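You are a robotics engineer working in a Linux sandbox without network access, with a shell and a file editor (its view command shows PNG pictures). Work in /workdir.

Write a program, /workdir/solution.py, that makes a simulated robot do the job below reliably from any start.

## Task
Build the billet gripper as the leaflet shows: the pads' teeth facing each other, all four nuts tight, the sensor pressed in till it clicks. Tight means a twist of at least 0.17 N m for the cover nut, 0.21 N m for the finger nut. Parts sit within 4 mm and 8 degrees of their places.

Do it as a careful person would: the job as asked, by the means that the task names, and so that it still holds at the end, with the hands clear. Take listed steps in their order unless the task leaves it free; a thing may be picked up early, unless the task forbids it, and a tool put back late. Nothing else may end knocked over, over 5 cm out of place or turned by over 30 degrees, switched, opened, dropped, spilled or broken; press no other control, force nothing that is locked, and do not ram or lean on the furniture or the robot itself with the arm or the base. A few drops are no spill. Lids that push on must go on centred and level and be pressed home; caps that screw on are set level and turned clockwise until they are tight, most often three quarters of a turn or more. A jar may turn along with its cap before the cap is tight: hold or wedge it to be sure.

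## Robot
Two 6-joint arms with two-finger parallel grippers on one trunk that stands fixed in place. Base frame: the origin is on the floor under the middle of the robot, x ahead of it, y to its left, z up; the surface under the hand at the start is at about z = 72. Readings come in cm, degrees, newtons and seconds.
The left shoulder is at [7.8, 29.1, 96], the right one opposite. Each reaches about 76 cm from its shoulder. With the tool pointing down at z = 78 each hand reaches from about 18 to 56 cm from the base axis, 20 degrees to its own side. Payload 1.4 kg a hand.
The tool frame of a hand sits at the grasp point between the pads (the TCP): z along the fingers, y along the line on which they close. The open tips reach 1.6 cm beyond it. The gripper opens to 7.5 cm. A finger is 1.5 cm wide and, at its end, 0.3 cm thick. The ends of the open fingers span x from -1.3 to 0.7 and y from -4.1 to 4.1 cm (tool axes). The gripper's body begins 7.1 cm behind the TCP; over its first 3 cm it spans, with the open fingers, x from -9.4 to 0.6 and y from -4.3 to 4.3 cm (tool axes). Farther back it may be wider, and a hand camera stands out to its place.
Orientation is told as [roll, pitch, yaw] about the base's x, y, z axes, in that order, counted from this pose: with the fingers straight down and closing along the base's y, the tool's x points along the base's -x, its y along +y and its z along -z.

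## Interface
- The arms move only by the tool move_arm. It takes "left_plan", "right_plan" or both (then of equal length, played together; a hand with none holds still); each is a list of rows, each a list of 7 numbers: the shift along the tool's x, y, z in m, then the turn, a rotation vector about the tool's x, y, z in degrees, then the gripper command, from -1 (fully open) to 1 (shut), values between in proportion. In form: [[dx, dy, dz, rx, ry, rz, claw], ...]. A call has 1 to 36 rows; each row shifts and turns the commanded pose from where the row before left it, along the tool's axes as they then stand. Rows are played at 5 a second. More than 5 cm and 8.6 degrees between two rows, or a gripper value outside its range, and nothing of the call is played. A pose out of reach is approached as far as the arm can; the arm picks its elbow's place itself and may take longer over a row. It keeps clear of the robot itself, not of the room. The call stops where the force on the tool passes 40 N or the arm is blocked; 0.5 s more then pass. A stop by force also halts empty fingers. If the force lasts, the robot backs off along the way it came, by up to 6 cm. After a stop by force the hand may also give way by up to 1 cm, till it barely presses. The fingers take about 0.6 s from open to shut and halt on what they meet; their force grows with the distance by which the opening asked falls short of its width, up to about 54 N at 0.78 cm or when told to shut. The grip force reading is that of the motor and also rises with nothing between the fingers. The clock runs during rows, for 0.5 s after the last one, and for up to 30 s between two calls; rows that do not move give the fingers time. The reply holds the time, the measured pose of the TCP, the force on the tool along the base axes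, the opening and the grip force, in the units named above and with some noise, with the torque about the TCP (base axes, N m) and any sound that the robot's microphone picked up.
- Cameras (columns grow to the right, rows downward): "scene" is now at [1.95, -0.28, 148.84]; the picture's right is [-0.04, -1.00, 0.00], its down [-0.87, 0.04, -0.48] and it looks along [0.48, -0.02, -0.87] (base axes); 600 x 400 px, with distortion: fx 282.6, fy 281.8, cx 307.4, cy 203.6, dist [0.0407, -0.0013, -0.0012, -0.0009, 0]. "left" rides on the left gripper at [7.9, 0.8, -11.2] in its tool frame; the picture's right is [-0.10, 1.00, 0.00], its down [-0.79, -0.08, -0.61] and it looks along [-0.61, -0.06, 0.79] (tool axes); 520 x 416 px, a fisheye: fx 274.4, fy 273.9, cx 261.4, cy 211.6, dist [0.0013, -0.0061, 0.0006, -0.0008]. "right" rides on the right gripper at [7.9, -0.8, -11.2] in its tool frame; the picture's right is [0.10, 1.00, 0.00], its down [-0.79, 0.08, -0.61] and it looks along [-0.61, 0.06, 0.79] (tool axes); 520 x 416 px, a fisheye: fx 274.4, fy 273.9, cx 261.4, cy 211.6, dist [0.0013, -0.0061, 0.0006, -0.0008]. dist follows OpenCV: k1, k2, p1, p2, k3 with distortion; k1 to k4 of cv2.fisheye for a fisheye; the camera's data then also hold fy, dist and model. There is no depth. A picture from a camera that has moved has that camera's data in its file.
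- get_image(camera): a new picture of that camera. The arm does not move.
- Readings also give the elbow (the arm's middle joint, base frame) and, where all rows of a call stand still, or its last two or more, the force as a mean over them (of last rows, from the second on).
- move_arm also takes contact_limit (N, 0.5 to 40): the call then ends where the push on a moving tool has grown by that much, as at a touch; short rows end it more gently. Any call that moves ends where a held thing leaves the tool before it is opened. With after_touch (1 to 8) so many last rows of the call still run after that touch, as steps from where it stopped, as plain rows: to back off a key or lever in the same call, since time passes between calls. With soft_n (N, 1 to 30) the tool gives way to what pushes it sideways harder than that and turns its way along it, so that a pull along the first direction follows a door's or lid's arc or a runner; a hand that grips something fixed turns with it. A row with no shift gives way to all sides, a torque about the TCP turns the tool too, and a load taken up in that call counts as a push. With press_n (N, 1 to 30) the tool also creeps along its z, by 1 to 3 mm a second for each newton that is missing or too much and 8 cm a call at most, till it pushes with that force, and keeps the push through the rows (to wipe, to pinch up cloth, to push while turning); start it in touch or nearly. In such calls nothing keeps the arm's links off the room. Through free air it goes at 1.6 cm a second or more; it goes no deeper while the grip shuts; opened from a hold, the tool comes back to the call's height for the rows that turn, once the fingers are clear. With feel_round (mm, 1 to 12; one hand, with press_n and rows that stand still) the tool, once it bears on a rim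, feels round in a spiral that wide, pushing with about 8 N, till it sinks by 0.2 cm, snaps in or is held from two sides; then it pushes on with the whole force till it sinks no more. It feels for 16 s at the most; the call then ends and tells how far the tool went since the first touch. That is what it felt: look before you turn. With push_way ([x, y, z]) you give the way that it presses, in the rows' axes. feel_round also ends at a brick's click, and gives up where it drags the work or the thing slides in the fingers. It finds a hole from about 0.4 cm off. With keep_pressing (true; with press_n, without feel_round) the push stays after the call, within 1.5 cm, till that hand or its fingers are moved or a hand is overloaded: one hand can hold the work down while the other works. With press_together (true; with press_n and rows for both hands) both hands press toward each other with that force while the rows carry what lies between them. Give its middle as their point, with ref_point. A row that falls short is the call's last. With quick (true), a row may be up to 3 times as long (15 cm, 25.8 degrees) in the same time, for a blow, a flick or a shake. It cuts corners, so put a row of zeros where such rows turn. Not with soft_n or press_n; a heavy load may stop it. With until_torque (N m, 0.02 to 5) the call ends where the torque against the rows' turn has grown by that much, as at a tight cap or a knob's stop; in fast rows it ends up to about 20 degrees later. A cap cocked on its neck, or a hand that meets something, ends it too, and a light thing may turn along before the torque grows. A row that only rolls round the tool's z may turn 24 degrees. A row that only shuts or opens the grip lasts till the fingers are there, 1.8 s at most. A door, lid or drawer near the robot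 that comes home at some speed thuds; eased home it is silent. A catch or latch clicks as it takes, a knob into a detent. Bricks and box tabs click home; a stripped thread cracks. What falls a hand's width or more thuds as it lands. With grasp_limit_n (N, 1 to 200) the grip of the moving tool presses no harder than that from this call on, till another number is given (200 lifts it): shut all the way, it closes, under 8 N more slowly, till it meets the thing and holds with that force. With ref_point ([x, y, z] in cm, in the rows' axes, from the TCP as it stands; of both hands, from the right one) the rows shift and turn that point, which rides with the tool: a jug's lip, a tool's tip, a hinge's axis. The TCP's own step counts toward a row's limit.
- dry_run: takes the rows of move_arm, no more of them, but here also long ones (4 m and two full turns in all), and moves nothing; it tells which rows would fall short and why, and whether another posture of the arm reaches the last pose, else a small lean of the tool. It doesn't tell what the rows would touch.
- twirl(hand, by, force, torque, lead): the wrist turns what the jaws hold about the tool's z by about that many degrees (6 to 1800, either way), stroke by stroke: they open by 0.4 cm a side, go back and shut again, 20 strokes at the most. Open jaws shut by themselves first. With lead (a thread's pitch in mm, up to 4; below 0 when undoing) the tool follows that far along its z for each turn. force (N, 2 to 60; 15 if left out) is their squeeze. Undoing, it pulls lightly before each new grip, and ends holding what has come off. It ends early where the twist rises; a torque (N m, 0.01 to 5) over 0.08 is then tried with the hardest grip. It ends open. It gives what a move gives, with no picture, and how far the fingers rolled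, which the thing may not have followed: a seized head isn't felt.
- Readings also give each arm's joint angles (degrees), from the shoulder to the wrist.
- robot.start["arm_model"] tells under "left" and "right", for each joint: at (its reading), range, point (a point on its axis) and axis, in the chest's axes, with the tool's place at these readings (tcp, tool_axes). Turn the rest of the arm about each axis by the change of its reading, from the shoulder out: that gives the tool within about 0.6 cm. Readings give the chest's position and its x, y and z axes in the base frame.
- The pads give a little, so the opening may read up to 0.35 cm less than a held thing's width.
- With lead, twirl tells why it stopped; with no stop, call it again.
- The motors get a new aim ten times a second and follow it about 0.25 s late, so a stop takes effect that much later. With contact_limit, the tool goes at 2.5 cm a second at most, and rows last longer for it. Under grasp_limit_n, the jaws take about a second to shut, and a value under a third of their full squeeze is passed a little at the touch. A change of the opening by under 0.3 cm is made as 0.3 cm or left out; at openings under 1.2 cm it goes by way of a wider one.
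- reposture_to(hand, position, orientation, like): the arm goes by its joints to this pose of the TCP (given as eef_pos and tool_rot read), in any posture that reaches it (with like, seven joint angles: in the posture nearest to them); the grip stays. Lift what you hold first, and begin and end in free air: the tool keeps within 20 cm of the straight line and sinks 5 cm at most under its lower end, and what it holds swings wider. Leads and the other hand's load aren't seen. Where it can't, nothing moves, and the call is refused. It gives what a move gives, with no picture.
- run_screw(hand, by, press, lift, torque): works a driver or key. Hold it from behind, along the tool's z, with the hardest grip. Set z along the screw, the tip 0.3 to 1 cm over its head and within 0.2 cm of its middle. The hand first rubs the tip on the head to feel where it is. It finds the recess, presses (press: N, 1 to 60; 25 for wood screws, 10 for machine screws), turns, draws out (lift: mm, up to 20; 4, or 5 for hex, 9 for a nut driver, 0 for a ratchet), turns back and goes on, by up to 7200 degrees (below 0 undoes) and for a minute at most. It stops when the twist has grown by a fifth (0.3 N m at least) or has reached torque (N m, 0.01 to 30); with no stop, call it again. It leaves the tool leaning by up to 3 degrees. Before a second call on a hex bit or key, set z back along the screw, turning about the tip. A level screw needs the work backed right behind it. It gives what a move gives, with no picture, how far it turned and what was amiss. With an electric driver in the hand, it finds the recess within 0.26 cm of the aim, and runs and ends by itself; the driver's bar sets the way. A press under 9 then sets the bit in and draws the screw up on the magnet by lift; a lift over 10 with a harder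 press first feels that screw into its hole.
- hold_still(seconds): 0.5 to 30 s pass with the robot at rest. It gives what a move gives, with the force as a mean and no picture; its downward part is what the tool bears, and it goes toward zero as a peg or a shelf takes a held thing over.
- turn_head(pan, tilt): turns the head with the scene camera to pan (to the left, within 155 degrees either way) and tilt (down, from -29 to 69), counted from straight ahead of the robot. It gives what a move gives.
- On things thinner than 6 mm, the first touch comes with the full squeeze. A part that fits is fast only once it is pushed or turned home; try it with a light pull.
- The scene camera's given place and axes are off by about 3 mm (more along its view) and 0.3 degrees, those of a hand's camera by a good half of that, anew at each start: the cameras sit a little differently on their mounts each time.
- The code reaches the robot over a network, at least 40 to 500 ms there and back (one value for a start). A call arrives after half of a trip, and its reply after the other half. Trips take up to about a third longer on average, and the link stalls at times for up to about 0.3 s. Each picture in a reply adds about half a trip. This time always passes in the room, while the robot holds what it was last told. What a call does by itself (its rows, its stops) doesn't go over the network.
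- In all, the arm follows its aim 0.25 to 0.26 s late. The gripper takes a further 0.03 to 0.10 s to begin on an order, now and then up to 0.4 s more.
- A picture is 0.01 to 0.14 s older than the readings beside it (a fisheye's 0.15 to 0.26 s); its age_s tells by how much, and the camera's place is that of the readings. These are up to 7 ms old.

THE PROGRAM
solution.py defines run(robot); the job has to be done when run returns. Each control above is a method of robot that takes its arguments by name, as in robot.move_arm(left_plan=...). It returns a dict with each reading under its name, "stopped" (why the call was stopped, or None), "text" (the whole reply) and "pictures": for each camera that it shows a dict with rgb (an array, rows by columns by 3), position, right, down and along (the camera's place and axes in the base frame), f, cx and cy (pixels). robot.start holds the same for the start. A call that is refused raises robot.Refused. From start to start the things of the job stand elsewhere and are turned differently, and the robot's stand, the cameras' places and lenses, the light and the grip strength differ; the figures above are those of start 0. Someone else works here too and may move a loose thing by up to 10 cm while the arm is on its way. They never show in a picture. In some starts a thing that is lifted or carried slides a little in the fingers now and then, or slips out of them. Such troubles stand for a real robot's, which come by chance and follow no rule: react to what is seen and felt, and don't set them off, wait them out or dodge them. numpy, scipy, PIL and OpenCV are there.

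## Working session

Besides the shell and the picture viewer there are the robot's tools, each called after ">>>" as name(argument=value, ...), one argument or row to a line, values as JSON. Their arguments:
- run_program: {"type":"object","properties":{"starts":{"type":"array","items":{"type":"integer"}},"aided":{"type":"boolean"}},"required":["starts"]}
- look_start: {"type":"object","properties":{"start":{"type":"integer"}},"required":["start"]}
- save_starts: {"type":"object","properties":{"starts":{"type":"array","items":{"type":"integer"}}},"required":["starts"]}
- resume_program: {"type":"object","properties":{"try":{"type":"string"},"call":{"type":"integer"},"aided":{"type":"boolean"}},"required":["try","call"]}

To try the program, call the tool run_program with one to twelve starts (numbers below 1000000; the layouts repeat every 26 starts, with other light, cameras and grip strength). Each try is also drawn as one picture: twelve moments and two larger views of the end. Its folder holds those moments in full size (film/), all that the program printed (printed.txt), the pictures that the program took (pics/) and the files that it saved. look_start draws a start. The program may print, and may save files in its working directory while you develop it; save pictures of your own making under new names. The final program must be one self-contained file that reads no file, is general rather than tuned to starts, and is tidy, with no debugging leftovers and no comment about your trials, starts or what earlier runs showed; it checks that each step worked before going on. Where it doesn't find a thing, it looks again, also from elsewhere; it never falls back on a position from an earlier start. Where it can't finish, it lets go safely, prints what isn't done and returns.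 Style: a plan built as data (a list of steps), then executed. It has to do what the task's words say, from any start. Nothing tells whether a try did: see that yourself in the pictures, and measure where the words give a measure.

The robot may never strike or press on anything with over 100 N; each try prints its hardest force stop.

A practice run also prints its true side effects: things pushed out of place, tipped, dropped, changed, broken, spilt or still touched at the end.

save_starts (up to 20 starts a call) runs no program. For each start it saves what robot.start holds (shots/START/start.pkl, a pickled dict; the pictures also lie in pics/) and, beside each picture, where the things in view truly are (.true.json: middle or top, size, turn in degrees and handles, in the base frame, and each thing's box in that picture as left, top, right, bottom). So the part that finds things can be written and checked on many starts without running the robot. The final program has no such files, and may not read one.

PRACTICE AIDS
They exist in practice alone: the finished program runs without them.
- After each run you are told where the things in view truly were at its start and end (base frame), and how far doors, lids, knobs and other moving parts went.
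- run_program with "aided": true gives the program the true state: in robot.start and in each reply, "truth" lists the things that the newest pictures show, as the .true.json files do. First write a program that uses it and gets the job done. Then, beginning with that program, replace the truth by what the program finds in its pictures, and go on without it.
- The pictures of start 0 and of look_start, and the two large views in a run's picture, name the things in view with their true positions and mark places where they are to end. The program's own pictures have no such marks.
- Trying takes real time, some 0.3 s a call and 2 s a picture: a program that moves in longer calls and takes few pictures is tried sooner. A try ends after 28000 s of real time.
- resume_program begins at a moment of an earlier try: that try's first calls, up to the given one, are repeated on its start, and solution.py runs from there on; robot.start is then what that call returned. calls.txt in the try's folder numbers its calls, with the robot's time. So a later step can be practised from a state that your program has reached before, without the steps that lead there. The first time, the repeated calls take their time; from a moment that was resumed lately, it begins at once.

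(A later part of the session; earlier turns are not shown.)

>>> run_program(
  starts=[100,101,102,103,104,105,106,107,108,109],
  aided=true,
)

```text
start 100: the program ran to its end; ended at 2031 s after 1043 calls; force stops 0; side effects: none; picture: runs/078_start100/film.png
truly, at the start (base frame, cm): wedge piston middle [33.2, 22.3, 75.4], turned -24.0 degrees; cover plate middle [56.3, 38.8, 72.5], turned 71.0 degrees; jaw slider middle [41.7, -4.7, 74.8], turned -55.0 degrees; gripper finger middle [36.4, 11.8, 72.8], turned 59.0 degrees; toothed pad middle [59.6, -27.5, 72.8], turned 89.0 degrees; jaw slider middle [31.4, -28.5, 74.8], turned 169.0 degrees; gripper finger middle [56.9, 24.6, 72.8], turned 88.0 degrees; toothed pad middle [40.8, -20.8, 72.8], turned 175.0 degrees; cover nut middle [58.7, -10.7, 72.7], turned 144.0 degrees; finger nut middle [33.2, -17.0, 72.7], turned -111.0 degrees; cover nut middle [27.7, 4.6, 72.7], turned 96.0 degrees; finger nut middle [34.1, 1.5, 72.7], turned 41.0 degrees; jaw sensor middle [48.1, -8.1, 72.8], turned 17.0 degrees; short billet middle [39.8, -47.5, 73.6], turned -87.0 degrees; short billet middle [39.8, -56.0, 73.6], turned -94.0 degrees; short billet middle [52.8, -47.5, 73.6], turned 88.0 degrees
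truly, at the end (base frame, cm): wedge piston middle [50.8, 9.1, 78.2], turned -39.0 degrees; cover plate middle [50.8, 9.0, 79.1], turned -90.0 degrees; jaw slider middle [50.8, 13.0, 79.4], turned -89.0 degrees; gripper finger middle [46.8, 13.0, 80.4], turned -90.0 degrees; toothed pad middle [43.1, 5.5, 80.9], turned 89.0 degrees; gripper finger middle [46.8, 5.0, 80.4], turned -91.0 degrees; toothed pad middle [43.2, 12.5, 80.9], turned -92.0 degrees; cover nut middle [50.8, 0.4, 80.3], turned 162.0 degrees; finger nut middle [50.7, 5.0, 81.9], turned -71.0 degrees; cover nut middle [50.8, 17.6, 80.3], turned -174.0 degrees; finger nut middle [50.7, 13.0, 81.9], turned 93.0 degrees; jaw sensor middle [46.7, 0.8, 78.8], turned 105.0 degrees; short billet middle [39.8, -56.0, 73.6], turned -94.0 degrees; short billet middle [39.8, -47.5, 73.6], turned -87.0 degrees; short billet middle [52.8, -56.0, 73.6], turned -92.0 degrees; short billet middle [52.8, -47.5, 73.6], turned 88.0 degrees

OFF: right slider [0.  8.  0.1] | cpu 156 real 1285 MB 374

start 101: the program ran to its end; ended at 2315 s after 1062 calls; force stops 0; side effects: none; picture: runs/078_start101/film.png
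truly, at the start (base frame, cm): wedge piston middle [61.5, 0.7, 75.4], turned 125.0 degrees; cover plate middle [55.0, 48.0, 72.5], turned 76.0 degrees; jaw slider middle [34.9, -18.6, 74.8], turned -48.0 degrees; gripper finger middle [42.4, 47.5, 72.8], turned -127.0 degrees; toothed pad middle [54.4, -18.5, 72.8], turned -29.0 degrees; jaw slider middle [58.0, -5.6, 74.8], turned 41.0 degrees; gripper finger middle [36.5, 26.7, 72.8], turned 70.0 degrees; toothed pad middle [52.7, -29.3, 72.8], turned 36.0 degrees; cover nut middle [41.4, 5.5, 72.7], turned 30.0 degrees; finger nut middle [46.3, -3.3, 72.7], turned -111.0 degrees; cover nut middle [38.9, -7.8, 72.7], turned 88.0 degrees; finger nut middle [52.1, -11.1, 72.7], turned -87.0 degrees; jaw sensor middle [41.1, -23.6, 72.8], turned 165.0 degrees; short billet middle [39.8, -42.5, 73.6], turned -87.0 degrees; short billet middle [39.8, -51.0, 73.6], turned -94.0 degrees; short billet middle [52.8, -42.5, 73.6], turned 88.0 degrees
truly, at the end (base frame, cm): wedge piston middle [50.9, 14.0, 78.2], turned 140.0 degrees; cover plate middle [50.8, 14.0, 79.1], turned -90.0 degrees; jaw slider middle [50.8, 18.0, 79.4], turned -89.0 degrees; gripper finger middle [46.8, 17.9, 80.4], turned -89.0 degrees; toothed pad middle [43.1, 17.4, 80.9], turned -91.0 degrees; jaw slider middle [50.8, 10.2, 79.4], turned 91.0 degrees; gripper finger middle [46.8, 10.1, 80.4], turned -89.0 degrees; toothed pad middle [43.1, 10.4, 80.9], turned 89.0 degrees; cover nut middle [50.8, 22.6, 80.3], turned 134.0 degrees; finger nut middle [50.7, 18.0, 81.9], turned -42.0 degrees; cover nut middle [50.8, 5.4, 80.3], turned 128.0 degrees; finger nut middle [50.7, 10.2, 81.9], turned -63.0 degrees; jaw sensor middle [46.7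, 5.8, 78.8], turned 105.0 degrees; short billet middle [39.8, -51.0, 73.6], turned -94.0 degrees; short billet middle [39.8, -42.5, 73.6], turned -87.0 degrees; short billet middle [52.8, -51.0, 73.6], turned -92.0 degrees

OFF: right finger nut [-0.1  0.2  0.1] | cpu 181 real 1429 MB 393

start 102: the program ran to its end; ended at 2049 s after 1148 calls; force stops 0; side effects: none; picture: runs/078_start102/film.png
truly, at the start (base frame, cm): wedge piston middle [27.6, 32.5, 75.4], turned 8.0 degrees; cover plate middle [63.4, 28.0, 72.5], turned 72.0 degrees; jaw slider middle [31.6, 10.3, 74.8], turned 50.0 degrees; gripper finger middle [34.4, 23.7, 72.8], turned -126.0 degrees; toothed pad middle [37.7, -27.5, 72.8], turned -104.0 degrees; jaw slider middle [29.4, -0.9, 74.8], turned 97.0 degrees; gripper finger middle [47.6, 25.2, 72.8], turned 2.0 degrees; toothed pad middle [38.3, -36.8, 72.8], turned 135.0 degrees; cover nut middle [52.6, 21.6, 72.7], turned 68.0 degrees; finger nut middle [28.0, -27.5, 72.7], turned -107.0 degrees; cover nut middle [60.7, 0.4, 72.7], turned -79.0 degrees; finger nut middle [39.7, -6.9, 72.7], turned 129.0 degrees; jaw sensor middle [50.7, -15.3, 72.8], turned 82.0 degrees; short billet middle [39.8, -52.5, 73.6], turned -87.0 degrees; short billet middle [39.8, -61.0, 73.6], turned -94.0 degrees; short billet middle [52.8, -52.5, 73.6], turned 88.0 degrees
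truly, at the end (base frame, cm): wedge piston middle [50.8, 4.0, 78.2], turned -77.0 degrees; cover plate middle [50.8, 4.1, 79.1], turned 90.0 degrees; jaw slider middle [50.8, 7.9, 79.4], turned 89.0 degrees; gripper finger middle [46.8, 8.0, 80.4], turned -91.0 degrees; toothed pad middle [43.1, 7.7, 80.9], turned -92.0 degrees; gripper finger middle [46.8, 0.1, 80.4], turned -91.0 degrees; toothed pad middle [43.1, 0.5, 80.9], turned 89.0 degrees; cover nut middle [50.8, 12.6, 80.3], turned 70.0 degrees; finger nut middle [50.7, 0.1, 81.9], turned -143.0 degrees; cover nut middle [50.8, -4.6, 80.3], turned -39.0 degrees; finger nut middle [50.7, 7.9, 81.9], turned 139.0 degrees; jaw sensor middle [46.7, -4.2, 78.8], turned 108.0 degrees; short billet middle [39.8, -52.5, 73.6], turned -87.0 degrees; short billet middle [39.8, -61.0, 73.6], turned -94.0 degrees; short billet middle [52.8, -52.5, 73.6], turned 88.0 degrees; short billet middle [52.8, -61.0, 73.6], turned -92.0 degrees

OFF: left finger nut [-0.1 -0.2  0.1] | cpu 139 real 1295 MB 395

start 103: the program ran to its end; ended at 2379 s after 1263 calls; force stops 0; side effects: none; picture: runs/078_start103/film.png
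truly, at the start (base frame, cm): wedge piston middle [38.6, 6.0, 75.4], turned 137.0 degrees; cover plate middle [67.2, -5.5, 72.5], turned 70.0 degrees; jaw slider middle [35.0, -32.0, 74.8], turned 30.0 degrees; gripper finger middle [63.1, 15.2, 72.8], turned 105.0 degrees; toothed pad middle [46.8, 4.3, 72.8], turned -132.0 degrees; jaw slider middle [56.0, -19.0, 74.8], turned -13.0 degrees; gripper finger middle [49.9, 18.0, 72.8], turned 114.0 degrees; toothed pad middle [17.9, -34.0, 72.8], turned 92.0 degrees; cover nut middle [17.4, -23.4, 72.7], turned 163.0 degrees; finger nut middle [43.4, -27.4, 72.7], turned 13.0 degrees; cover nut middle [30.0, -8.4, 72.7], turned 72.0 degrees; finger nut middle [35.7, -5.1, 72.7], turned 39.0 degrees; jaw sensor middle [24.9, -12.1, 72.8], turned 150.0 degrees; leaflet middle [68.7, -29.6, 85.3], turned -135.0 degrees
truly, at the end (base frame, cm): wedge piston middle [49.3, -8.3, 78.2], turned 122.0 degrees; cover plate middle [49.5, -8.3, 79.1], turned 45.0 degrees; gripper finger middle [43.8, -8.3, 80.4], turned -135.0 degrees; toothed pad middle [46.2, 3.2, 72.8], turned -115.0 degrees; gripper finger middle [49.4, -2.7, 80.5], turned -137.0 degrees; toothed pad middle [41.5, -5.3, 80.9], turned 44.0 degrees; cover nut middle [43.3, -14.4, 80.3], turned -140.0 degrees; finger nut middle [52.1, -5.6, 81.9], turned 53.0 degrees; cover nut middle [55.4, -2.3, 80.3], turned 40.0 degrees; finger nut middle [46.6, -11.0, 81.9], turned 61.0 degrees; jaw sensor middle [40.7, -11.2, 78.8], turned 59.0 degrees; short billet middle [10.8, -49.7, 73.6], turned 43.0 degrees; short billet middle [4.8, -55.7, 73.6], turned -137.0 degrees; short billet middle [1.6, -40.5, 73.6], turned -132.0 degrees; short billet middle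 [-4.4, -46.5, 73.6], turned -139.0 degrees; leaflet middle [6.8, -90.3, 85.3], turned -135.0 degrees
Trouble: the right hand was stopped on its way: stopped in row 6 (right hand): the held thing left the tool; t
Trouble: the right hand was stopped on its way: stopped in row 4 (right hand): the held thing left the tool; t
OFF: piston [-0.2  0.   0.1]; left slider unseen; right slider unseen; left cover nut [-0.2 -0.1  0.1]; left finger nut [-0.2 -0.1  0.1]; left pad [-5.1 -4.9  0. ] | cpu 258 real 1540 MB 397

start 104: the program ran to its end; ended at 2429 s after 1099 calls; force stops 0; side effects: none; picture: runs/078_start104/film.png
truly, at the start (base frame, cm): wedge piston middle [43.3, 30.2, 75.4], turned 148.0 degrees; cover plate middle [57.0, 30.2, 72.5], turned -58.0 degrees; jaw slider middle [47.1, -27.3, 74.8], turned -29.0 degrees; gripper finger middle [39.0, 17.6, 72.8], turned 94.0 degrees; toothed pad middle [33.6, -4.4, 72.8], turned -162.0 degrees; jaw slider middle [72.5, -29.4, 74.8], turned -133.0 degrees; gripper finger middle [40.1, 24.7, 72.8], turned -99.0 degrees; toothed pad middle [56.7, -36.6, 72.8], turned -154.0 degrees; cover nut middle [62.9, -18.6, 72.7], turned 8.0 degrees; finger nut middle [29.8, -33.5, 72.7], turned 145.0 degrees; cover nut middle [34.5, 11.5, 72.7], turned -35.0 degrees; finger nut middle [35.8, -32.0, 72.7], turned 116.0 degrees; jaw sensor middle [28.8, -19.5, 72.8], turned -141.0 degrees; short billet middle [39.8, -57.5, 73.6], turned -87.0 degrees; short billet middle [39.8, -66.0, 73.6], turned -94.0 degrees; short billet middle [52.8, -57.5, 73.6], turned 88.0 degrees
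truly, at the end (base frame, cm): wedge piston middle [50.8, -1.0, 78.2], turned 120.0 degrees; cover plate middle [50.8, -0.9, 79.1], turned -90.0 degrees; jaw slider middle [50.8, 3.0, 79.4], turned -89.0 degrees; gripper finger middle [46.8, -5.0, 80.4], turned -91.0 degrees; toothed pad middle [43.1, 2.5, 80.9], turned -92.0 degrees; jaw slider middle [50.8, -5.1, 79.4], turned -91.0 degrees; gripper finger middle [46.8, 2.9, 80.4], turned -90.0 degrees; toothed pad middle [43.1, -4.5, 80.9], turned 88.0 degrees; cover nut middle [50.8, -9.6, 80.3], turned 20.0 degrees; finger nut middle [50.7, -5.0, 81.9], turned -143.0 degrees; cover nut middle [50.8, 7.6, 80.3], turned -11.0 degrees; finger nut middle [50.7, 3.0, 81.9], turned 150.0 degrees; jaw sensor middle [46.7, -9.2, 78.8], turned 108.0 degrees; short billet middle [39.8, -57.5, 73.6], turned -87.0 degrees; short billet middle [39.8, -66.0, 73.6], turned -94.0 degrees; short billet middle [52.8, -57.5, 73.6], turned 88.0 degrees

OFF: right slider [ 0.  -0.2  0.1] | cpu 158 real 1419 MB 383

start 105: the program ran to its end; ended at 2228 s after 1163 calls; force stops 0; side effects: none; picture: runs/078_start105/film.png
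truly, at the start (base frame, cm): wedge piston middle [56.5, 19.2, 75.4], turned 70.0 degrees; cover plate middle [68.3, 39.0, 72.5], turned 95.0 degrees; jaw slider middle [30.3, -1.3, 74.8], turned 127.0 degrees; gripper finger middle [39.2, 33.9, 72.8], turned 96.0 degrees; toothed pad middle [57.1, -17.6, 72.8], turned 52.0 degrees; jaw slider middle [35.4, -19.6, 74.8], turned 38.0 degrees; gripper finger middle [40.9, 23.9, 72.8], turned -169.0 degrees; toothed pad middle [54.3, -27.2, 72.8], turned 115.0 degrees; cover nut middle [36.6, 4.2, 72.7], turned 148.0 degrees; finger nut middle [50.9, -14.1, 72.7], turned -34.0 degrees; cover nut middle [41.4, -24.7, 72.7], turned 177.0 degrees; finger nut middle [39.1, -4.4, 72.7], turned 12.0 degrees; jaw sensor middle [37.5, -11.1, 72.8], turned -90.0 degrees; short billet middle [39.8, -52.5, 73.6], turned -87.0 degrees; short billet middle [39.8, -61.0, 73.6], turned -94.0 degrees; short billet middle [52.8, -52.5, 73.6], turned 88.0 degrees
truly, at the end (base frame, cm): wedge piston middle [50.8, 4.0, 78.2], turned 51.0 degrees; cover plate middle [50.8, 4.1, 79.1], turned 90.0 degrees; gripper finger middle [46.8, 0.1, 80.4], turned -91.0 degrees; toothed pad middle [43.1, 0.6, 80.9], turned 88.0 degrees; jaw slider middle [50.8, 7.9, 79.4], turned 89.0 degrees; gripper finger middle [46.8, 8.0, 80.4], turned -91.0 degrees; toothed pad middle [43.1, 7.7, 80.9], turned -92.0 degrees; cover nut middle [50.8, 12.6, 80.3], turned -167.0 degrees; finger nut middle [50.7, 0.1, 81.9], turned -8.0 degrees; cover nut middle [50.8, -4.6, 80.3], turned -159.0 degrees; finger nut middle [50.7, 7.9, 81.9], turned 22.0 degrees; jaw sensor middle [46.7, -4.2, 78.8], turned 105.0 degrees; short billet middle [39.8, -52.5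, 73.6], turned -87.0 degrees; short billet middle [39.8, -61.0, 73.6], turned -94.0 degrees; short billet middle [52.8, -52.5, 73.6], turned 88.0 degrees; short billet middle [52.8, -61.0, 73.6], turned -92.0 degrees

OFF: left finger nut [-0.1 -0.2  0.1] | cpu 178 real 1415 MB 380

start 106: the program ran to its end; ended at 2096 s after 1092 calls; force stops 0; side effects: none; picture: runs/078_start106/film.png
truly, at the start (base frame, cm): wedge piston middle [60.2, 24.7, 75.4], turned -122.0 degrees; cover plate middle [39.0, 44.0, 72.5], turned 175.0 degrees; jaw slider middle [61.2, -0.6, 74.8], turned 127.0 degrees; gripper finger middle [36.5, 26.5, 72.8], turned 140.0 degrees; toothed pad middle [51.2, -8.0, 72.8], turned -100.0 degrees; jaw slider middle [38.3, -25.3, 74.8], turned 48.0 degrees; gripper finger middle [56.8, 37.0, 72.8], turned 106.0 degrees; toothed pad middle [58.5, -28.3, 72.8], turned -116.0 degrees; cover nut middle [62.4, 12.1, 72.7], turned 141.0 degrees; finger nut middle [35.1, -14.8, 72.7], turned 116.0 degrees; cover nut middle [37.7, 17.7, 72.7], turned 149.0 degrees; finger nut middle [40.3, 0.6, 72.7], turned -36.0 degrees; jaw sensor middle [44.0, -14.4, 72.8], turned -147.0 degrees
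truly, at the end (base frame, cm): wedge piston middle [50.9, 8.9, 78.2], turned -148.0 degrees; cover plate middle [50.9, 8.9, 79.1], turned 90.0 degrees; gripper finger middle [46.8, 13.1, 80.4], turned -91.0 degrees; toothed pad middle [43.2, 12.7, 80.9], turned -92.0 degrees; jaw slider middle [50.8, 13.1, 79.4], turned 90.0 degrees; gripper finger middle [46.8, 5.1, 80.4], turned -90.0 degrees; toothed pad middle [43.1, 5.5, 80.9], turned 88.0 degrees; cover nut middle [50.8, 0.4, 80.3], turned 170.0 degrees; finger nut middle [50.7, 13.1, 81.9], turned -177.0 degrees; cover nut middle [50.8, 17.6, 80.3], turned -156.0 degrees; finger nut middle [50.7, 5.1, 81.9], turned -49.0 degrees; jaw sensor middle [46.7, 0.8, 78.8], turned 106.0 degrees; short billet middle [39.8, -56.0, 73.6], turned -94.0 degrees; short billet middle [39.8, -47.5, 73.6], turned -87.0 degrees; short billet middle [52.8, -56.0, 73.6], turned -92.0 degrees; short billet middle [52.8, -47.5, 73.6], turned 88.0 degrees

OFF: left slider [-0.1  0.2  0.1]; right slider [-0.1  8.2  0.1]; left finger [-0.1  0.2  0. ]; right finger [-0.1  0.2  0. ]; left finger nut [-0.2  0.2  0.1]; right finger nut [-0.2  0.2  0.1]; left pad [-0.   0.2  0. ]; right pad [-0.1  0.2  0. ] | cpu 143 real 1318 MB 380

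start 107: the program ran to its end; ended at 5912 s after 2387 calls; force stops 0; side effects: none; picture: runs/078_start107/film.png
truly, at the start (base frame, cm): wedge piston middle [45.3, 18.2, 75.4], turned 107.0 degrees; cover plate middle [57.9, 32.5, 72.5], turned -64.0 degrees; jaw slider middle [71.9, -1.2, 74.8], turned 99.0 degrees; gripper finger middle [37.8, 22.4, 72.8], turned -34.0 degrees; toothed pad middle [64.5, -33.0, 72.8], turned -13.0 degrees; jaw slider middle [70.6, -16.5, 74.8], turned 92.0 degrees; gripper finger middle [67.5, 13.3, 72.8], turned 31.0 degrees; toothed pad middle [55.2, -13.2, 72.8], turned 101.0 degrees; cover nut middle [38.1, 2.1, 72.7], turned 152.0 degrees; finger nut middle [34.1, -21.4, 72.7], turned -177.0 degrees; cover nut middle [47.7, -17.5, 72.7], turned -34.0 degrees; finger nut middle [44.6, -26.3, 72.7], turned 42.0 degrees; jaw sensor middle [44.6, -2.0, 72.8], turned -144.0 degrees; short billet middle [44.8, -52.5, 73.6], turned -87.0 degrees; short billet middle [44.8, -61.0, 73.6], turned -94.0 degrees; short billet middle [57.8, -52.5, 73.6], turned 88.0 degrees
truly, at the end (base frame, cm): wedge piston middle [55.8, 4.1, 78.2], turned 93.0 degrees; cover plate middle [55.8, 4.0, 79.1], turned -91.0 degrees; jaw slider middle [55.8, 0.0, 79.4], turned 89.0 degrees; gripper finger middle [51.8, 0.0, 80.4], turned -91.0 degrees; toothed pad middle [48.2, 0.5, 80.9], turned 89.0 degrees; jaw slider middle [55.8, 8.0, 79.4], turned 91.0 degrees; gripper finger middle [51.8, 7.9, 80.4], turned -90.0 degrees; toothed pad middle [48.1, 7.5, 80.9], turned -92.0 degrees; cover nut middle [55.8, 12.6, 80.3], turned 173.0 degrees; finger nut middle [55.7, 8.0, 81.9], turned -142.0 degrees; cover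 nut middle [55.8, -4.6, 80.3], turned -28.0 degrees; finger nut middle [55.7, 0.0, 81.9], turned 71.0 degrees; jaw sensor middle [51.7, -4.2, 78.8], turned 105.0 degrees; short billet middle [44.8, -52.5, 73.6], turned -87.0 degrees; short billet middle [44.8, -61.0, 73.6], turned -94.0 degrees; short billet middle [57.8, -52.5, 73.6], turned 88.0 degrees
Trouble: no slider is within reach.
Trouble: no slider is within reach.
Trouble: no slider is within reach.
Trouble: no slider is within reach.
Trouble: the left hand was stopped: stopped in row 6 (left hand): the held thing left the tool; the commanded 
Trouble: the right hand was stopped: stopped in row 7 (right hand): the held thing left the tool; the commande
OFF:  | cpu 1358 real 3971 MB 386

start 108: the program ran to its end; ended at 4731 s after 2033 calls; force stops 0; side effects: none; picture: runs/078_start108/film.png
truly, at the start (base frame, cm): wedge piston middle [55.6, 17.0, 75.4], turned 119.0 degrees; cover plate middle [46.5, 26.2, 72.5], turned -169.0 degrees; jaw slider middle [45.8, -26.8, 74.8], turned -134.0 degrees; gripper finger middle [66.8, 14.0, 72.8], turned -170.0 degrees; toothed pad middle [44.3, -10.5, 72.8], turned 154.0 degrees; jaw slider middle [43.1, -47.5, 74.8], turned -37.0 degrees; gripper finger middle [33.8, -9.3, 72.8], turned 7.0 degrees; toothed pad middle [71.8, -29.8, 72.8], turned -163.0 degrees; cover nut middle [39.3, -4.8, 72.7], turned 33.0 degrees; finger nut middle [33.1, -21.4, 72.7], turned -70.0 degrees; cover nut middle [54.3, -25.2, 72.7], turned 147.0 degrees; finger nut middle [67.0, -14.5, 72.7], turned -124.0 degrees; jaw sensor middle [39.0, -29.0, 72.8], turned 84.0 degrees
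truly, at the end (base frame, cm): wedge piston middle [55.8, -5.9, 78.2], turned 103.0 degrees; cover plate middle [55.8, -6.0, 79.1], turned -90.0 degrees; jaw slider middle [55.8, -2.0, 79.4], turned -90.0 degrees; gripper finger middle [54.4, 44.9, 72.8], turned 114.0 degrees; toothed pad middle [44.3, -10.5, 72.8], turned 154.0 degrees; jaw slider middle [55.8, -10.0, 79.4], turned -90.0 degrees; gripper finger middle [51.8, -2.0, 80.3], turned -90.0 degrees; toothed pad middle [71.8, -29.8, 72.8], turned -163.0 degrees; cover nut middle [55.8, 2.6, 80.3], turned 51.0 degrees; finger nut middle [33.1, -21.4, 72.7], turned -70.0 degrees; cover nut middle [55.8, -14.6, 80.3], turned 160.0 degrees; finger nut middle [58.9, -30.7, 72.7], turned -144.0 degrees; jaw sensor middle [39.0, -29.0, 72.8], turned 84.0 degrees; short billet middle [44.8, -62.5, 73.6], turned -87.0 degrees; short billet middle [44.8, -71.0, 73.6], turned -94.0 degrees; short billet middle [57.8, -62.5, 73.6], turned 88.0 degrees
Trouble: the left hand does not get down to its place.
Trouble: no finger is to be seen.
Trouble: no finger is to be seen.
Trouble: no finger is to be seen.
Trouble: no finger is to be seen.
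Trouble: no finger is to be seen.
Trouble: no finger is to be seen.
Trouble: no finger is to be seen.
OFF: right finger [-0.   8.  -0.1]; left finger nut [  3.1 -28.7  -9.1]; right finger nut [  3.1 -20.7  -9.1]; left pad [-3.8 -8.1 -8.1]; right pad [-3.8 -0.9 -8.1]; sensor [-12.7 -14.8  -5.9] | cpu 539 real 2579 MB 220

start 109: the program ran to its end; ended at 2448 s after 1104 calls; force stops 0; side effects: none; picture: runs/078_start109/film.png
truly, at the start (base frame, cm): wedge piston middle [44.1, 23.0, 75.4], turned -108.0 degrees; cover plate middle [58.5, 39.3, 72.5], turned 75.0 degrees; jaw slider middle [39.7, 6.8, 74.8], turned -98.0 degrees; gripper finger middle [45.5, 36.7, 72.8], turned -114.0 degrees; toothed pad middle [42.0, -2.3, 72.8], turned -177.0 degrees; jaw slider middle [70.3, -15.4, 74.8], turned -15.0 degrees; gripper finger middle [35.0, 40.4, 72.8], turned -173.0 degrees; toothed pad middle [41.6, -27.0, 72.8], turned -25.0 degrees; cover nut middle [36.0, 21.4, 72.7], turned -93.0 degrees; finger nut middle [63.2, -4.0, 72.7], turned -171.0 degrees; cover nut middle [47.5, -28.0, 72.7], turned 21.0 degrees; finger nut middle [38.0, -14.9, 72.7], turned -60.0 degrees; jaw sensor middle [45.9, 6.4, 72.8], turned -135.0 degrees; short billet middle [44.8, -42.5, 73.6], turned -87.0 degrees; short billet middle [44.8, -51.0, 73.6], turned -94.0 degrees; short billet middle [57.8, -42.5, 73.6], turned 88.0 degrees
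truly, at the end (base frame, cm): wedge piston middle [55.8, 14.0, 78.2], turned -113.0 degrees; cover plate middle [55.9, 14.0, 79.1], turned -90.0 degrees; jaw slider middle [55.8, 17.9, 79.4], turned -90.0 degrees; gripper finger middle [51.8, 17.9, 80.4], turned -90.0 degrees; toothed pad middle [48.1, 17.6, 80.9], turned -91.0 degrees; gripper finger middle [51.9, 10.1, 80.4], turned -90.0 degrees; toothed pad middle [48.2, 10.6, 80.9], turned 89.0 degrees; cover nut middle [55.8, 22.6, 80.3], turned -54.0 degrees; finger nut middle [55.7, 10.1, 81.9], turned -167.0 degrees; cover nut middle [55.8, 5.4, 80.3], turned 36.0 degrees; finger nut middle [55.7, 17.9, 81.9], turned 9.0 degrees; jaw sensor middle [51.7, 5.8, 78.8], turned 108.0 degrees; short billet middle [44.8, -51.0, 73.6], turned -94.0 degrees; short billet middle [44.8, -42.5, 73.6], turned -87.0 degrees; short billet middle [57.8, -51.0, 73.6], turned -92.0 degrees

OFF: right slider [-0.1  7.9  0.1]; left finger nut [-0.2 -0.1  0.1]; right finger nut [-0.2  0.1  0.1] | cpu 175 real 1441 MB 391
```

```bash
cd /workdir; ls runs | tail -3; grep -n "Done: right finger nut" runs/078_start103/log.txt; sed -n '/Done: right finger nut/,$p' runs/078_start103/log.txt | grep -v "dry_run" | cut -c1-200 | head -130
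```

```text
078_start107
078_start108
078_start109
473:Done: right finger nut.
Done: right finger nut.
== saved 10 at call 1059 time 1952.6 real 1209
   TRUE finger nut [52.1, -5.6, 81.9] 53.0 0
   TRUE finger nut [46.6, -11.1, 81.9] 60.0 0
#1063 support True [ 0.   -0.03 -0.04] [0.13 0.12 0.1 ]
#1067 carry pad right 5.9 final Grip(point=(0, 0, 1.0), across=90, width=3.0, cost=0, skew=0, short=0, endwise=False) -10.04 -10.7
#1076 pick miss [ 0.04 -0.01  0.05  0.18  0.53 -0.11]
#1077 closed 2.94 3.0
#1079 hold 0.69 [17.06 14.3 ]
   #1080 move_arm: ['stopped in row 6 (right hand): the held thing left the tool; the commanded pose is now the measured one']
Trouble: the right hand was stopped on its way: stopped in row 6 (right hand): the held thing left the tool; the commanded pose is now the measured one.
== saved t1082 at call 1082 time 2005.3 real 1250
  #1092 l sees pad q0.32 n67 blur 2.0 surprise 3.0
  #1094 l sees pad q0.39 n82 blur 2.4 surprise 3.4
  #1096 l sees pad q0.47 n97 blur 2.6 surprise 5.0
#1096 pad off -0.19
Done: left pad.
== saved 11 at call 1096 time 2039.2 real 1280
   TRUE toothed pad [46.2, 3.2, 72.8] -115.0 0
   TRUE toothed pad [17.9, -34.0, 72.8] 92.0 0
#1100 support True [ 0.01  0.22 -0.03] [0.13 0.11 0.1 ]
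#1104 carry pad right 12.54 relay Grip(point=(0, 1.4, 1.4), across=90, width=3.0, cost=4, skew=0, short=None, endwise=False) -25.0 -25.0
#1113 pick miss [-0.12 -0.07  0.08  0.07  0.1  -0.36]
#1114 closed 2.94 3.0
#1125 carry pad right 0.19 final Grip(point=(0, 0, 1.0), across=90, width=3.0, cost=0, skew=0, short=0, endwise=False) 10.01 10.3
#1133 pick miss [-0.13 -0.02  0.11 -0.43  0.68  0.18]
#1134 closed 2.94 3.0
#1136 hold 0.57 [33.09 30.43]
#1137 hover [ 0.06  0.07  2.39  0.12 -0.28  0.09]
  #1138 r sees finger q0.60 n88 blur 1.4 surprise 3.9
#1138 watch [True] [ 0.13  0.01  2.49  0.84  0.32 -0.33]
  #1143 l sees finger q0.58 n136 blur 0.5 surprise 5.1
#1143 watch [True, True] [ 0.17  0.01  2.36  0.73  0.35 -0.23]
#1143 hold 0.56 [33.43 30.76]
  #1146 r sees finger q0.53 n82 blur 0.5 surprise 3.0
#1147 watch [True, True] [-0.15 -0.18  1.68 -0.05  0.47  0.04]
#1148 poise [0.09 0.09]
#1152 tap [0. 0.] [-0.04  0.01  0.04] [ 0.28  0.04 -0.06] [-0.12 -0.22 -0.02 -0.81  1.14 -0.06]
#1156 centred [-0.02 -0.12 -0.04 -0.47  0.83 -0.04]
#1160 pad off 0.18
Done: right pad.
== saved 12 at call 1160 time 2154.8 real 1395
   TRUE toothed pad [46.2, 3.2, 72.8] -115.0 0
   TRUE toothed pad [41.5, -5.3, 80.9] 44.0 1
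#1165 carry sensor right 9.1 final Grip(point=(0, 0, 3.3), across=0, width=1.42, cost=0, skew=0, short=0, endwise=False) -34.0 60.01
#1171 pick miss [ 0.04 -0.07 -0.01 -0.16  0.12 -0.26]
#1172 closed 1.26 1.42
#1174 hold 1.55 [32.16 32.18]
   #1176 move_arm: ['stopped in row 4 (right hand): the held thing left the tool; the commanded pose is now the measured one']
Trouble: the right hand was stopped on its way: stopped in row 4 (right hand): the held thing left the tool; the commanded pose is now the measured one.
== saved t1178 at call 1178 time 2209.7 real 1437
#1187 carry sensor right 9.86 relay Grip(point=(0, 0, 3.3), across=0, width=1.42, cost=0, skew=0, short=0, endwise=False) 26.0 26.0
#1192 pick miss [ 0.    0.05 -0.02  0.02 -0.03  0.06]
#1193 closed 1.23 1.42
#1206 carry sensor left 6.5 final Grip(point=(0, 0, 3.3), across=0, width=1.42, cost=0, skew=0, short=0, endwise=False) -34.01 60.01
#1213 pick miss [ 0.03  0.03 -0.08 -0.25 -0.14  0.3 ]
#1214 closed 1.26 1.42
#1216 hold 1.49 [30.82 30.9 ]
#1218 hover [-0.09 -0.01  3.03 -0.03  0.37 -0.12]
#1219 watch [True] [-0.04  0.01  3.04  0.13  0.28 -0.1 ]
#1224 watch [True, True] [-0.1   0.08  2.96  0.21  0.33 -0.19]
#1224 hold 1.49 [30.89 30.97]
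  #1228 r sees sensor(held) q0.53 n31 blur 0.6 surprise 1.0
#1228 watch [True, True] [0.   0.08 2.36 0.28 0.13 0.07]
#1229 poise [0.09 0.09]
#1233 tap [0. 0.] [ 0.   -0.02 -0.11] [ 0.05 -0.08 -0.03] [-0.02  0.04  1.31  0.34  0.28 -0.03]
#1234 down [-0.04 -0.11  0.06 -0.09  0.03 -0.12]
#1238 grip fitted 0.27 right 10.0
#1250 push 4 [2.5, 0.4, 4.9] 1.26
#1251 push 7 [0.7, 0.3, 7.8] 1.26
#1252 push 10 [2.6, 1.1, 11.5] 1.26
#1253 push 13 [1.4, 0.0, 13.6] 1.26
   #1254 move_arm: ['heard: snap']
#1254 push 16 [-0.8, -0.4, 15.0] 1.26
#1255 push 19 [-0.8, 0.1, 19.8] 1.26
Done: sensor.
== saved 13 at call 1260 time 2373.2 real 1539
   TRUE jaw sensor [40.7, -11.2, 78.8] 59.0 0
```

View /workdir/runs/078_start103/film.png

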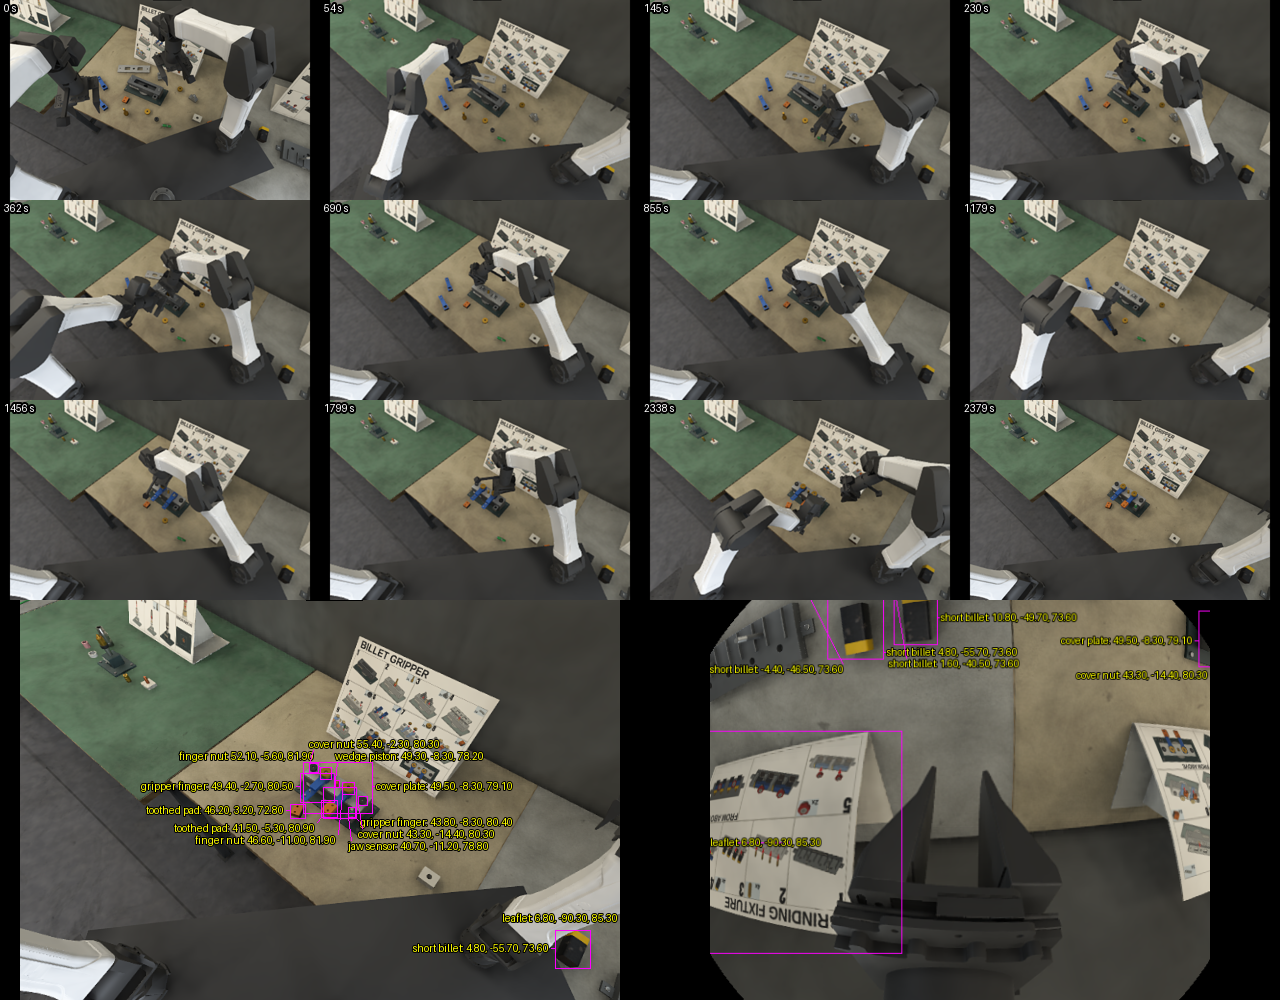

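```bash
cd /workdir && cat src/3_pictures.py | sed -n '1,82p;125,313p'
```

```text
# ---------------------------------------------------------------- pictures

class Picture:
    """One camera picture. Poses that its methods take are in the camera's frame."""

    def __init__(self, data):
        u, _, v = np.linalg.svd(np.array([data['right'], data['down'], data['along']], float).T)
        self.told = pose(data['position'], u @ v)
        self.focal = np.array([data['f'], data.get('fy', data['f'])])
        self.centre = np.array([data['cx'], data['cy']])
        self.dist, self.fisheye = np.array(data['dist'], float), data['model'] == 'fisheye'
        self.rgb = np.asarray(data['rgb'])[..., :3].astype(np.float32)
        self.light = cv2.GaussianBlur(128 * (self.rgb / 128) ** 1.8, (0, 0), 0.6)
        self.screens = []

    def project(self, points):
        k = self.dist
        if self.fisheye:
            r = np.hypot(points[..., 0], points[..., 1])
            t = np.arctan2(r, points[..., 2])
            bent = t * np.polyval([*k[3::-1], 1], t * t)
            return self.centre + self.focal * points[..., :2] * (bent / np.maximum(r, 1e-9))[..., None]
        x, y = np.moveaxis(points[..., :2] / np.maximum(points[..., 2:], 1e-3), -1, 0)
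        r = np.minimum(x * x + y * y, 9)
        radial = np.polyval([k[4], k[1], k[0], 1], r)
        return self.centre + self.focal * np.stack([x * radial + 2 * k[2] * x * y + k[3] * (r + 2 * x * x),
                                                    y * radial + 2 * k[3] * x * y + k[2] * (r + 2 * y * y)], -1)

    def shows(self, points, without=None):
        """Which points lie in the picture, with nothing known in front of them."""
        pixels = self.project(points)
        seen = ((pixels > 3) & (pixels < np.array(self.rgb.shape[1::-1]) - 4)).all(1) & (points[:, 2] > 1)
        if self.fisheye:
            seen &= np.linalg.norm(pixels - self.centre, axis=1) < 272
        for owner, shape, T, grow in self.screens:
            if owner is None or owner is not without:
                back = inverse(T)
                seen[seen] = ~shape.hides(apply(back, points[seen]), back[:3, 3], grow)
        return seen

    @staticmethod
    def read(image, pixels):
        pixels = pixels.astype(np.float32)
        return cv2.remap(image, pixels[..., 0], pixels[..., 1], cv2.INTER_LINEAR, borderMode=cv2.BORDER_REPLICATE)

    def outline(self, shape, T, owner=None):
        """The visible edge points of a shape, their pixels, their normals and their weights."""
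        eye = inverse(T)[:3, 3]
        points, tangents = shape.edges(eye)
        seen = ~shape.hides(points, eye)
        view = eye - shape.points
        seen[:len(view)] &= (view * shape.faces[:, :3]).sum(1) * (view * shape.faces[:, 3:]).sum(1) <= 0
        seen[seen] = self.shows(apply(T, points[seen]), owner)
        points, tangents = points[seen], tangents[seen]
        pixels = self.project(apply(T, points))
        along = (self.project(apply(T, points + 0.01 * tangents)) - pixels) * 100
        length = np.maximum(np.linalg.norm(along, axis=1), 1e-9)
        return points, pixels, np.c_[-along[:, 1], along[:, 0]] / length[:, None], np.minimum(length * shape.step / 3, 1)

    def crossings(self, pixels, normals, reach):
        """Offsets and strengths of the picture's edges along each normal."""
        steps = np.arange(-reach - 0.5, reach + 0.75, 0.5)
        spots = pixels[:, None] + steps[None, :, None] * normals[:, None]
        side = np.c_[normals[:, 1], -normals[:, 0]][:, None]
        left, middle, right = (self.read(self.light, spots + k * side) for k in (-1, 0, 1))
        profile = (left + middle + right) / 3
        level = cv2.blur(profile.mean(2), (13, 1))[:, 1:-1] + 30

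        def contrast(change):
            grey = change.mean(2, keepdims=True)
            return np.sqrt(grey[..., 0] ** 2 + 2 * ((change - grey) ** 2).sum(2)) / level

        g = np.maximum(contrast(profile[:, 2:] - profile[:, :-2]) - 0.35 * contrast((right - left)[:, 1:-1]), 0)
        a, b, c = g[:, :-2], g[:, 1:-1], g[:, 2:]
        offsets = steps[2:-2] + 0.25 * np.clip((a - c) / np.minimum(a - 2 * b + c, -1e-9), -1, 1)
        return offsets, np.where((b >= a) & (b > c) & (b > 0.012), b * b / (b * b + 0.04 ** 2), 0)

    def motion(self, T, points, pixels):
        """How the pixels move for each small twist of the shape."""
        return np.stack([self.project(apply(T @ twist(e * 1e-4), points)) - pixels for e in np.eye(6)], -1) * 1e4

Fit = namedtuple('Fit', 'pose told quality amount')
Find = namedtuple('Find', 'score kind pose')

CELL = 0.25
CORNER, EXTENT = np.array([-15.0, -95.0]), np.array([480, 760])


def cells(points, size=CELL):
    return (np.asarray(points)[..., :2] - CORNER) / size


def places(low=(0, 0), high=EXTENT):
    """The points of the table's plane that a range of cells stands for."""
    i, j = np.meshgrid(np.arange(low[0], high[0]), np.arange(low[1], high[1]), indexing='ij')
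    return np.stack([CORNER[0] + i * CELL, CORNER[1] + j * CELL, np.full(i.shape, TABLE)], -1)


def fill(image, spots, value):
    cv2.fillConvexPoly(image, cv2.convexHull(np.round(spots[:, ::-1] * 16).astype(np.int32)), value, shift=4)


def disc(radius):
    return cv2.getStructuringElement(cv2.MORPH_ELLIPSE, (2 * radius + 1, 2 * radius + 1))


class TopView:
    """A picture laid flat on the table's plane and sorted into colours, judged against the table's own."""

    def __init__(self, picture, camera, bare=None, centre=None, radius=None, paper=None):
        self.picture, self.camera = picture, camera
        self.low, high = np.zeros(2, int), EXTENT
        if centre is not None:
            self.low, high = (np.clip(cells(centre) + k * radius / CELL, 0, EXTENT).astype(int) for k in (-1, 1))
        self.window = np.s_[self.low[0]:high[0], self.low[1]:high[1]]
        self.places = places(self.low, high)
        points = apply(inverse(camera), self.places)
        coarse = points[::2, ::2]
        seen = picture.shows(coarse.reshape(-1, 3)).reshape(coarse.shape[:2]).repeat(2, 0).repeat(2, 1)
        self.seen = seen[:points.shape[0], :points.shape[1]].astype(np.float32)
        self.ground = self.seen if paper is None else self.seen * ~paper[self.window]
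        logs = np.log(picture.read(cv2.GaussianBlur(picture.rgb, (0, 0), 0.7), picture.project(points)) + 4)
        tone = np.stack([logs[..., 0] - logs[..., 1], logs[..., 1] - logs[..., 2], logs.mean(2)], -1)
        self.colours = self.sort(tone - self.table_tone(tone, None if bare is None else bare[self.window]))

    def table_tone(self, tone, bare):
        """The bare table's colour at each place: known from before, or the commonest warm one in the middle."""
        seen = self.seen > 0
        if bare is not None and (seen & bare).sum() > 200:
            usual = np.median(tone[seen & bare], axis=0)
        else:
            rays = self.places - self.camera[:3, 3]
            middle = rays @ self.camera[:3, 2] > 0.9 * np.linalg.norm(rays, axis=2)
            warm = tone[seen & middle & (tone[..., 0] > -0.08) & (tone[..., 1] > 0.08) & (tone[..., 2] > 3.9)]
            warm = warm[::1 + len(warm) // 600] if len(warm) else tone[0]
            usual = warm[np.argmax((np.abs(warm[:, None] - warm) < [0.03, 0.03, 0.15]).all(2).sum(1))]
        local = usual
        for _ in range(2):
            plain = (seen & (np.abs(tone - local) < [0.06, 0.06, 0.25]).all(2)).astype(np.float32)[..., None]
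            sums = cv2.blur(cv2.blur(np.concatenate([tone * plain, plain], 2), (61, 61)), (61, 61))
            local = (sums[..., :3] + 0.02 * usual) / (sums[..., 3:] + 0.02)
        return local

    def sort(self, tone):
        red, warm, light = np.moveaxis(tone, -1, 0)
        neutral = ramp(warm, -0.07, -0.13) * ramp(warm, -0.42, -0.3) * ramp(red, -0.26, -0.18)
        dull = ramp(warm, 0.3, 0.15) * ramp(warm, -0.5, -0.35) * ramp(red, -0.35, -0.2)
        colours = dict(
            table=ramp(np.abs(red), 0.12, 0.06) * ramp(np.abs(warm), 0.13, 0.07) * ramp(light, 0.35, 0.2)
            * ramp(light, -0.9, -0.6),
            yellow=ramp(warm, 0.15, 0.35) * ramp(0.5 * warm - red, -0.04, 0.04) * ramp(red, -0.15, -0.05),
            orange=ramp(red, 0.1, 0.25) * ramp(red - 0.4 * warm, 0, 0.08),
            green=ramp(red, -0.2, -0.4) * ramp(warm, -0.1, 0.02),
            blue=ramp(warm, -0.3, -0.45),
            grey=neutral * ramp(light, -0.9, -0.65),
            metal=neutral,
            dark=dull * ramp(light, -0.4, -0.7),
            white=ramp(light, 0.15, 0.3) * dull,
            teal=ramp(red, -0.14, -0.2) * ramp(warm, -0.06, -0.12) * ramp(warm, -0.38, -0.3) * ramp(light, -0.3, -0.5))
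        return {name: (layer * self.seen).astype(np.float32) for name, layer in colours.items()}

    def shadow(self, points):
        """The cells in which the camera sees these points."""
        eye = self.camera[:3, 3]
        return cells(eye + (points - eye) * ((eye[2] - TABLE) / np.maximum(eye[2] - points[:, 2:], 2))) - self.low

    def cut(self, layer, low, high):
        inner, outer = np.clip(low, 0, layer.shape), np.clip(high, 0, layer.shape)
        piece = np.zeros(high - low, np.float32)
        if (outer > inner).all():
            (a, b), (c, d) = inner - low, outer - low
            piece[a:c, b:d] = layer[inner[0]:outer[0], inner[1]:outer[1]]
        return piece

    def match(self, kind, T, reach):
        """Shifts a thing over the table to where the colours fit it best."""
        eye = self.camera[:3, 3]
        whole = self.shadow(apply(T, kind.shape.corners()))
        low, high = np.floor(whole.min(0)).astype(int) - 5, np.ceil(whole.max(0)).astype(int) + 6
        if (high - low).max() > 200:
            return Find(-1.0, kind, T)
        names = [None] + list(self.colours)
        paint = np.zeros(high - low, np.uint8)
        for solid in sorted(kind.shape.solids, key=lambda s: -np.linalg.norm(apply(T, s.corners.mean(0)) - eye)):
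            for corners, colour in [(solid.corners, solid.colour)] + (solid.marks if T[2, 2] > 0.5 else []):
                fill(paint, self.shadow(apply(T, corners)) - low, 1 + names.index(colour))
        body = (paint > 0).astype(np.uint8)
        rim = cv2.dilate(body, disc(4)) > cv2.dilate(body, disc(1))
        paint[cv2.erode(body, disc(1)) == 0] = 0

        def total(layer, mask):
            return cv2.matchTemplate(self.cut(layer, low - reach, high + reach), mask.astype(np.float32), cv2.TM_CCORR)

        inside = paint > 1
        hits = sum(total(self.colours[names[k - 1]], paint == k) for k in np.unique(paint[inside]))
        around = total(self.ground * (0.6 * self.colours[kind.colour] + 0.4 * (1 - self.colours['table'])), rim)
        score = hits / (0.6 * total(self.seen, inside) + 0.4 * max(inside.sum(), 1)) \
            - (around + 0.3) / (total(self.ground, rim) + 1)
        near = score >= score.max() - 0.015
        near &= np.hypot(*(np.indices(score.shape).T - np.unravel_index(score.argmax(), score.shape)).T) < 3
        move = (np.argwhere(near).mean(0) - reach) * CELL * (1 - kind.size[2] / 2 / (eye[2] - TABLE))
        return Find(float(score.max()), kind, shift(*move) @ T)

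    def seeds(self, kind, allowed, count):
        """Places on the table at which a patch of the thing's colour stands out."""
        width = np.sort(kind.size[:2])[0] / CELL / 3
        layer = self.colours[kind.colour]
        if kind is HOUSING:
            layer = cv2.GaussianBlur(layer, (0, 0), width)
        blob = cv2.GaussianBlur(layer, (0, 0), width) - cv2.GaussianBlur(layer, (0, 0), 3 * width)
        peaks = (blob >= cv2.dilate(blob, disc(int(2 + kind.size[:2].max())))) & (blob > (0.02 if kind is HOUSING else 0.12))
        spots = np.argwhere(peaks & allowed)
        eye = self.camera[:3, 3]
        nearer = 1 - min(kind.size[2], kind.rests[0][2, 3] + kind.size[2]) * 0.4 / (eye[2] - TABLE)
        return [np.r_[(eye + (self.places[i, j] - eye) * nearer)[:2], TABLE]
                for i, j in spots[np.argsort(-blob[tuple(spots.T)])[:count]]]

    def locate(self, kind, seed, rest):
        """The best pose near a seed, by colour first and by edges then."""
        period, span = kind.period(rest), np.ptp(apply(rest, kind.shape.corners()), axis=0)[:2].max()
        headings = range(0, period, 10 if span > 8 else 15) if period else [0]
        if kind is HOUSING:
            headings = np.arctan2(seed[1], seed[0]) / RAD + np.arange(-80, 81, 10)
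        finds = [self.match(kind, pose(seed) @ turn('z', a) @ rest, int(5 + span * 1.5)) for a in headings]
        scores = np.array([find.score for find in finds])
        peaks = np.flatnonzero((scores >= np.roll(scores, 1)) & (scores >= np.roll(scores, -1))
                               & (scores > max(0.15, scores.max() - 0.2)))
        results = []
        for k in peaks[np.argsort(-scores[peaks])][:4]:
            T = finds[k].pose
            centre = pose(apply(T, kind.middle))
            rough = max((self.match(kind, centre @ turn('z', a) @ inverse(centre) @ T, 3)
                         for a in ((0, -3, 3, -6, 6) if period else (0,))), key=lambda find: find.score)
            level = adjoint(pose(axes=rough.pose[:3, :3].T))
            loose = 0.15 if self.picture.fisheye else 0.02
            fit = self.picture.fit(kind.shape, inverse(self.camera) @ rough.pose,
                                   level @ spread(0.4, 0.4, loose, 5 * loose, 5 * loose, 8) @ level.T,
                                   widths=(4, 2.5, 1.5, 1, 0.7) if self.picture.fisheye else (1, 0.7))
            results.append(Find((rough.score + fit.quality) / 2, kind, self.camera @ fit.pose))
        return results

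    def handicap(self, find):
        """What counts against a find's attitude. A nut that is upside down shows more edges, and so fainter ones;
        a finger has much the same outline either way up, but shows its pins only when upright."""
        upright, handicap = find.pose[2, 2], 0.02 * (find.kind.attitude(find.pose) > 0)
        if abs(upright) < 0.9:
            return handicap
        if find.kind is FINGER and self.picture.fisheye:
            spots = self.shadow(apply(find.pose, [(0, y, 0.6 + 0.6 * upright) for y in PINS]))
            blue = self.picture.read(cv2.erode(self.colours['blue'], disc(1)), spots[None, :, ::-1]).mean()
            return handicap + 0.1 * (blue if upright > 0 else 1 - blue)
        return handicap - 0.04 * (upright < 0 and find.kind.spins == ROUND)

    def find(self, kinds, allowed=None, upset=()):
        """The things in view, best first, no two in one place. The upset kinds may lie in any of their rests."""
        allowed = self.seen > 0 if allowed is None else allowed[self.window]
        finds = [find._replace(score=find.score - self.handicap(find)) for kind in kinds
                 for seed in self.seeds(kind, allowed, 4 + 3 * kind.count)
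                 for rest in (kind.rests if kind in upset else kind.rests[:1]) for find in self.locate(kind, seed, rest)]
        kept, taken = [], np.zeros(self.seen.shape, np.uint8)
        for find in sorted(finds, key=lambda find: -find.score):
            mask = np.zeros_like(taken)
            for solid in find.kind.shape.solids:
                fill(mask, self.shadow(apply(find.pose, solid.corners)), 1)
            mask &= self.colours[find.kind.colour] > 0.5
            if find.score > 0.3 and (mask & taken).sum() < 0.35 * mask.sum():
                kept.append(find)
                taken |= mask
        return kept
```

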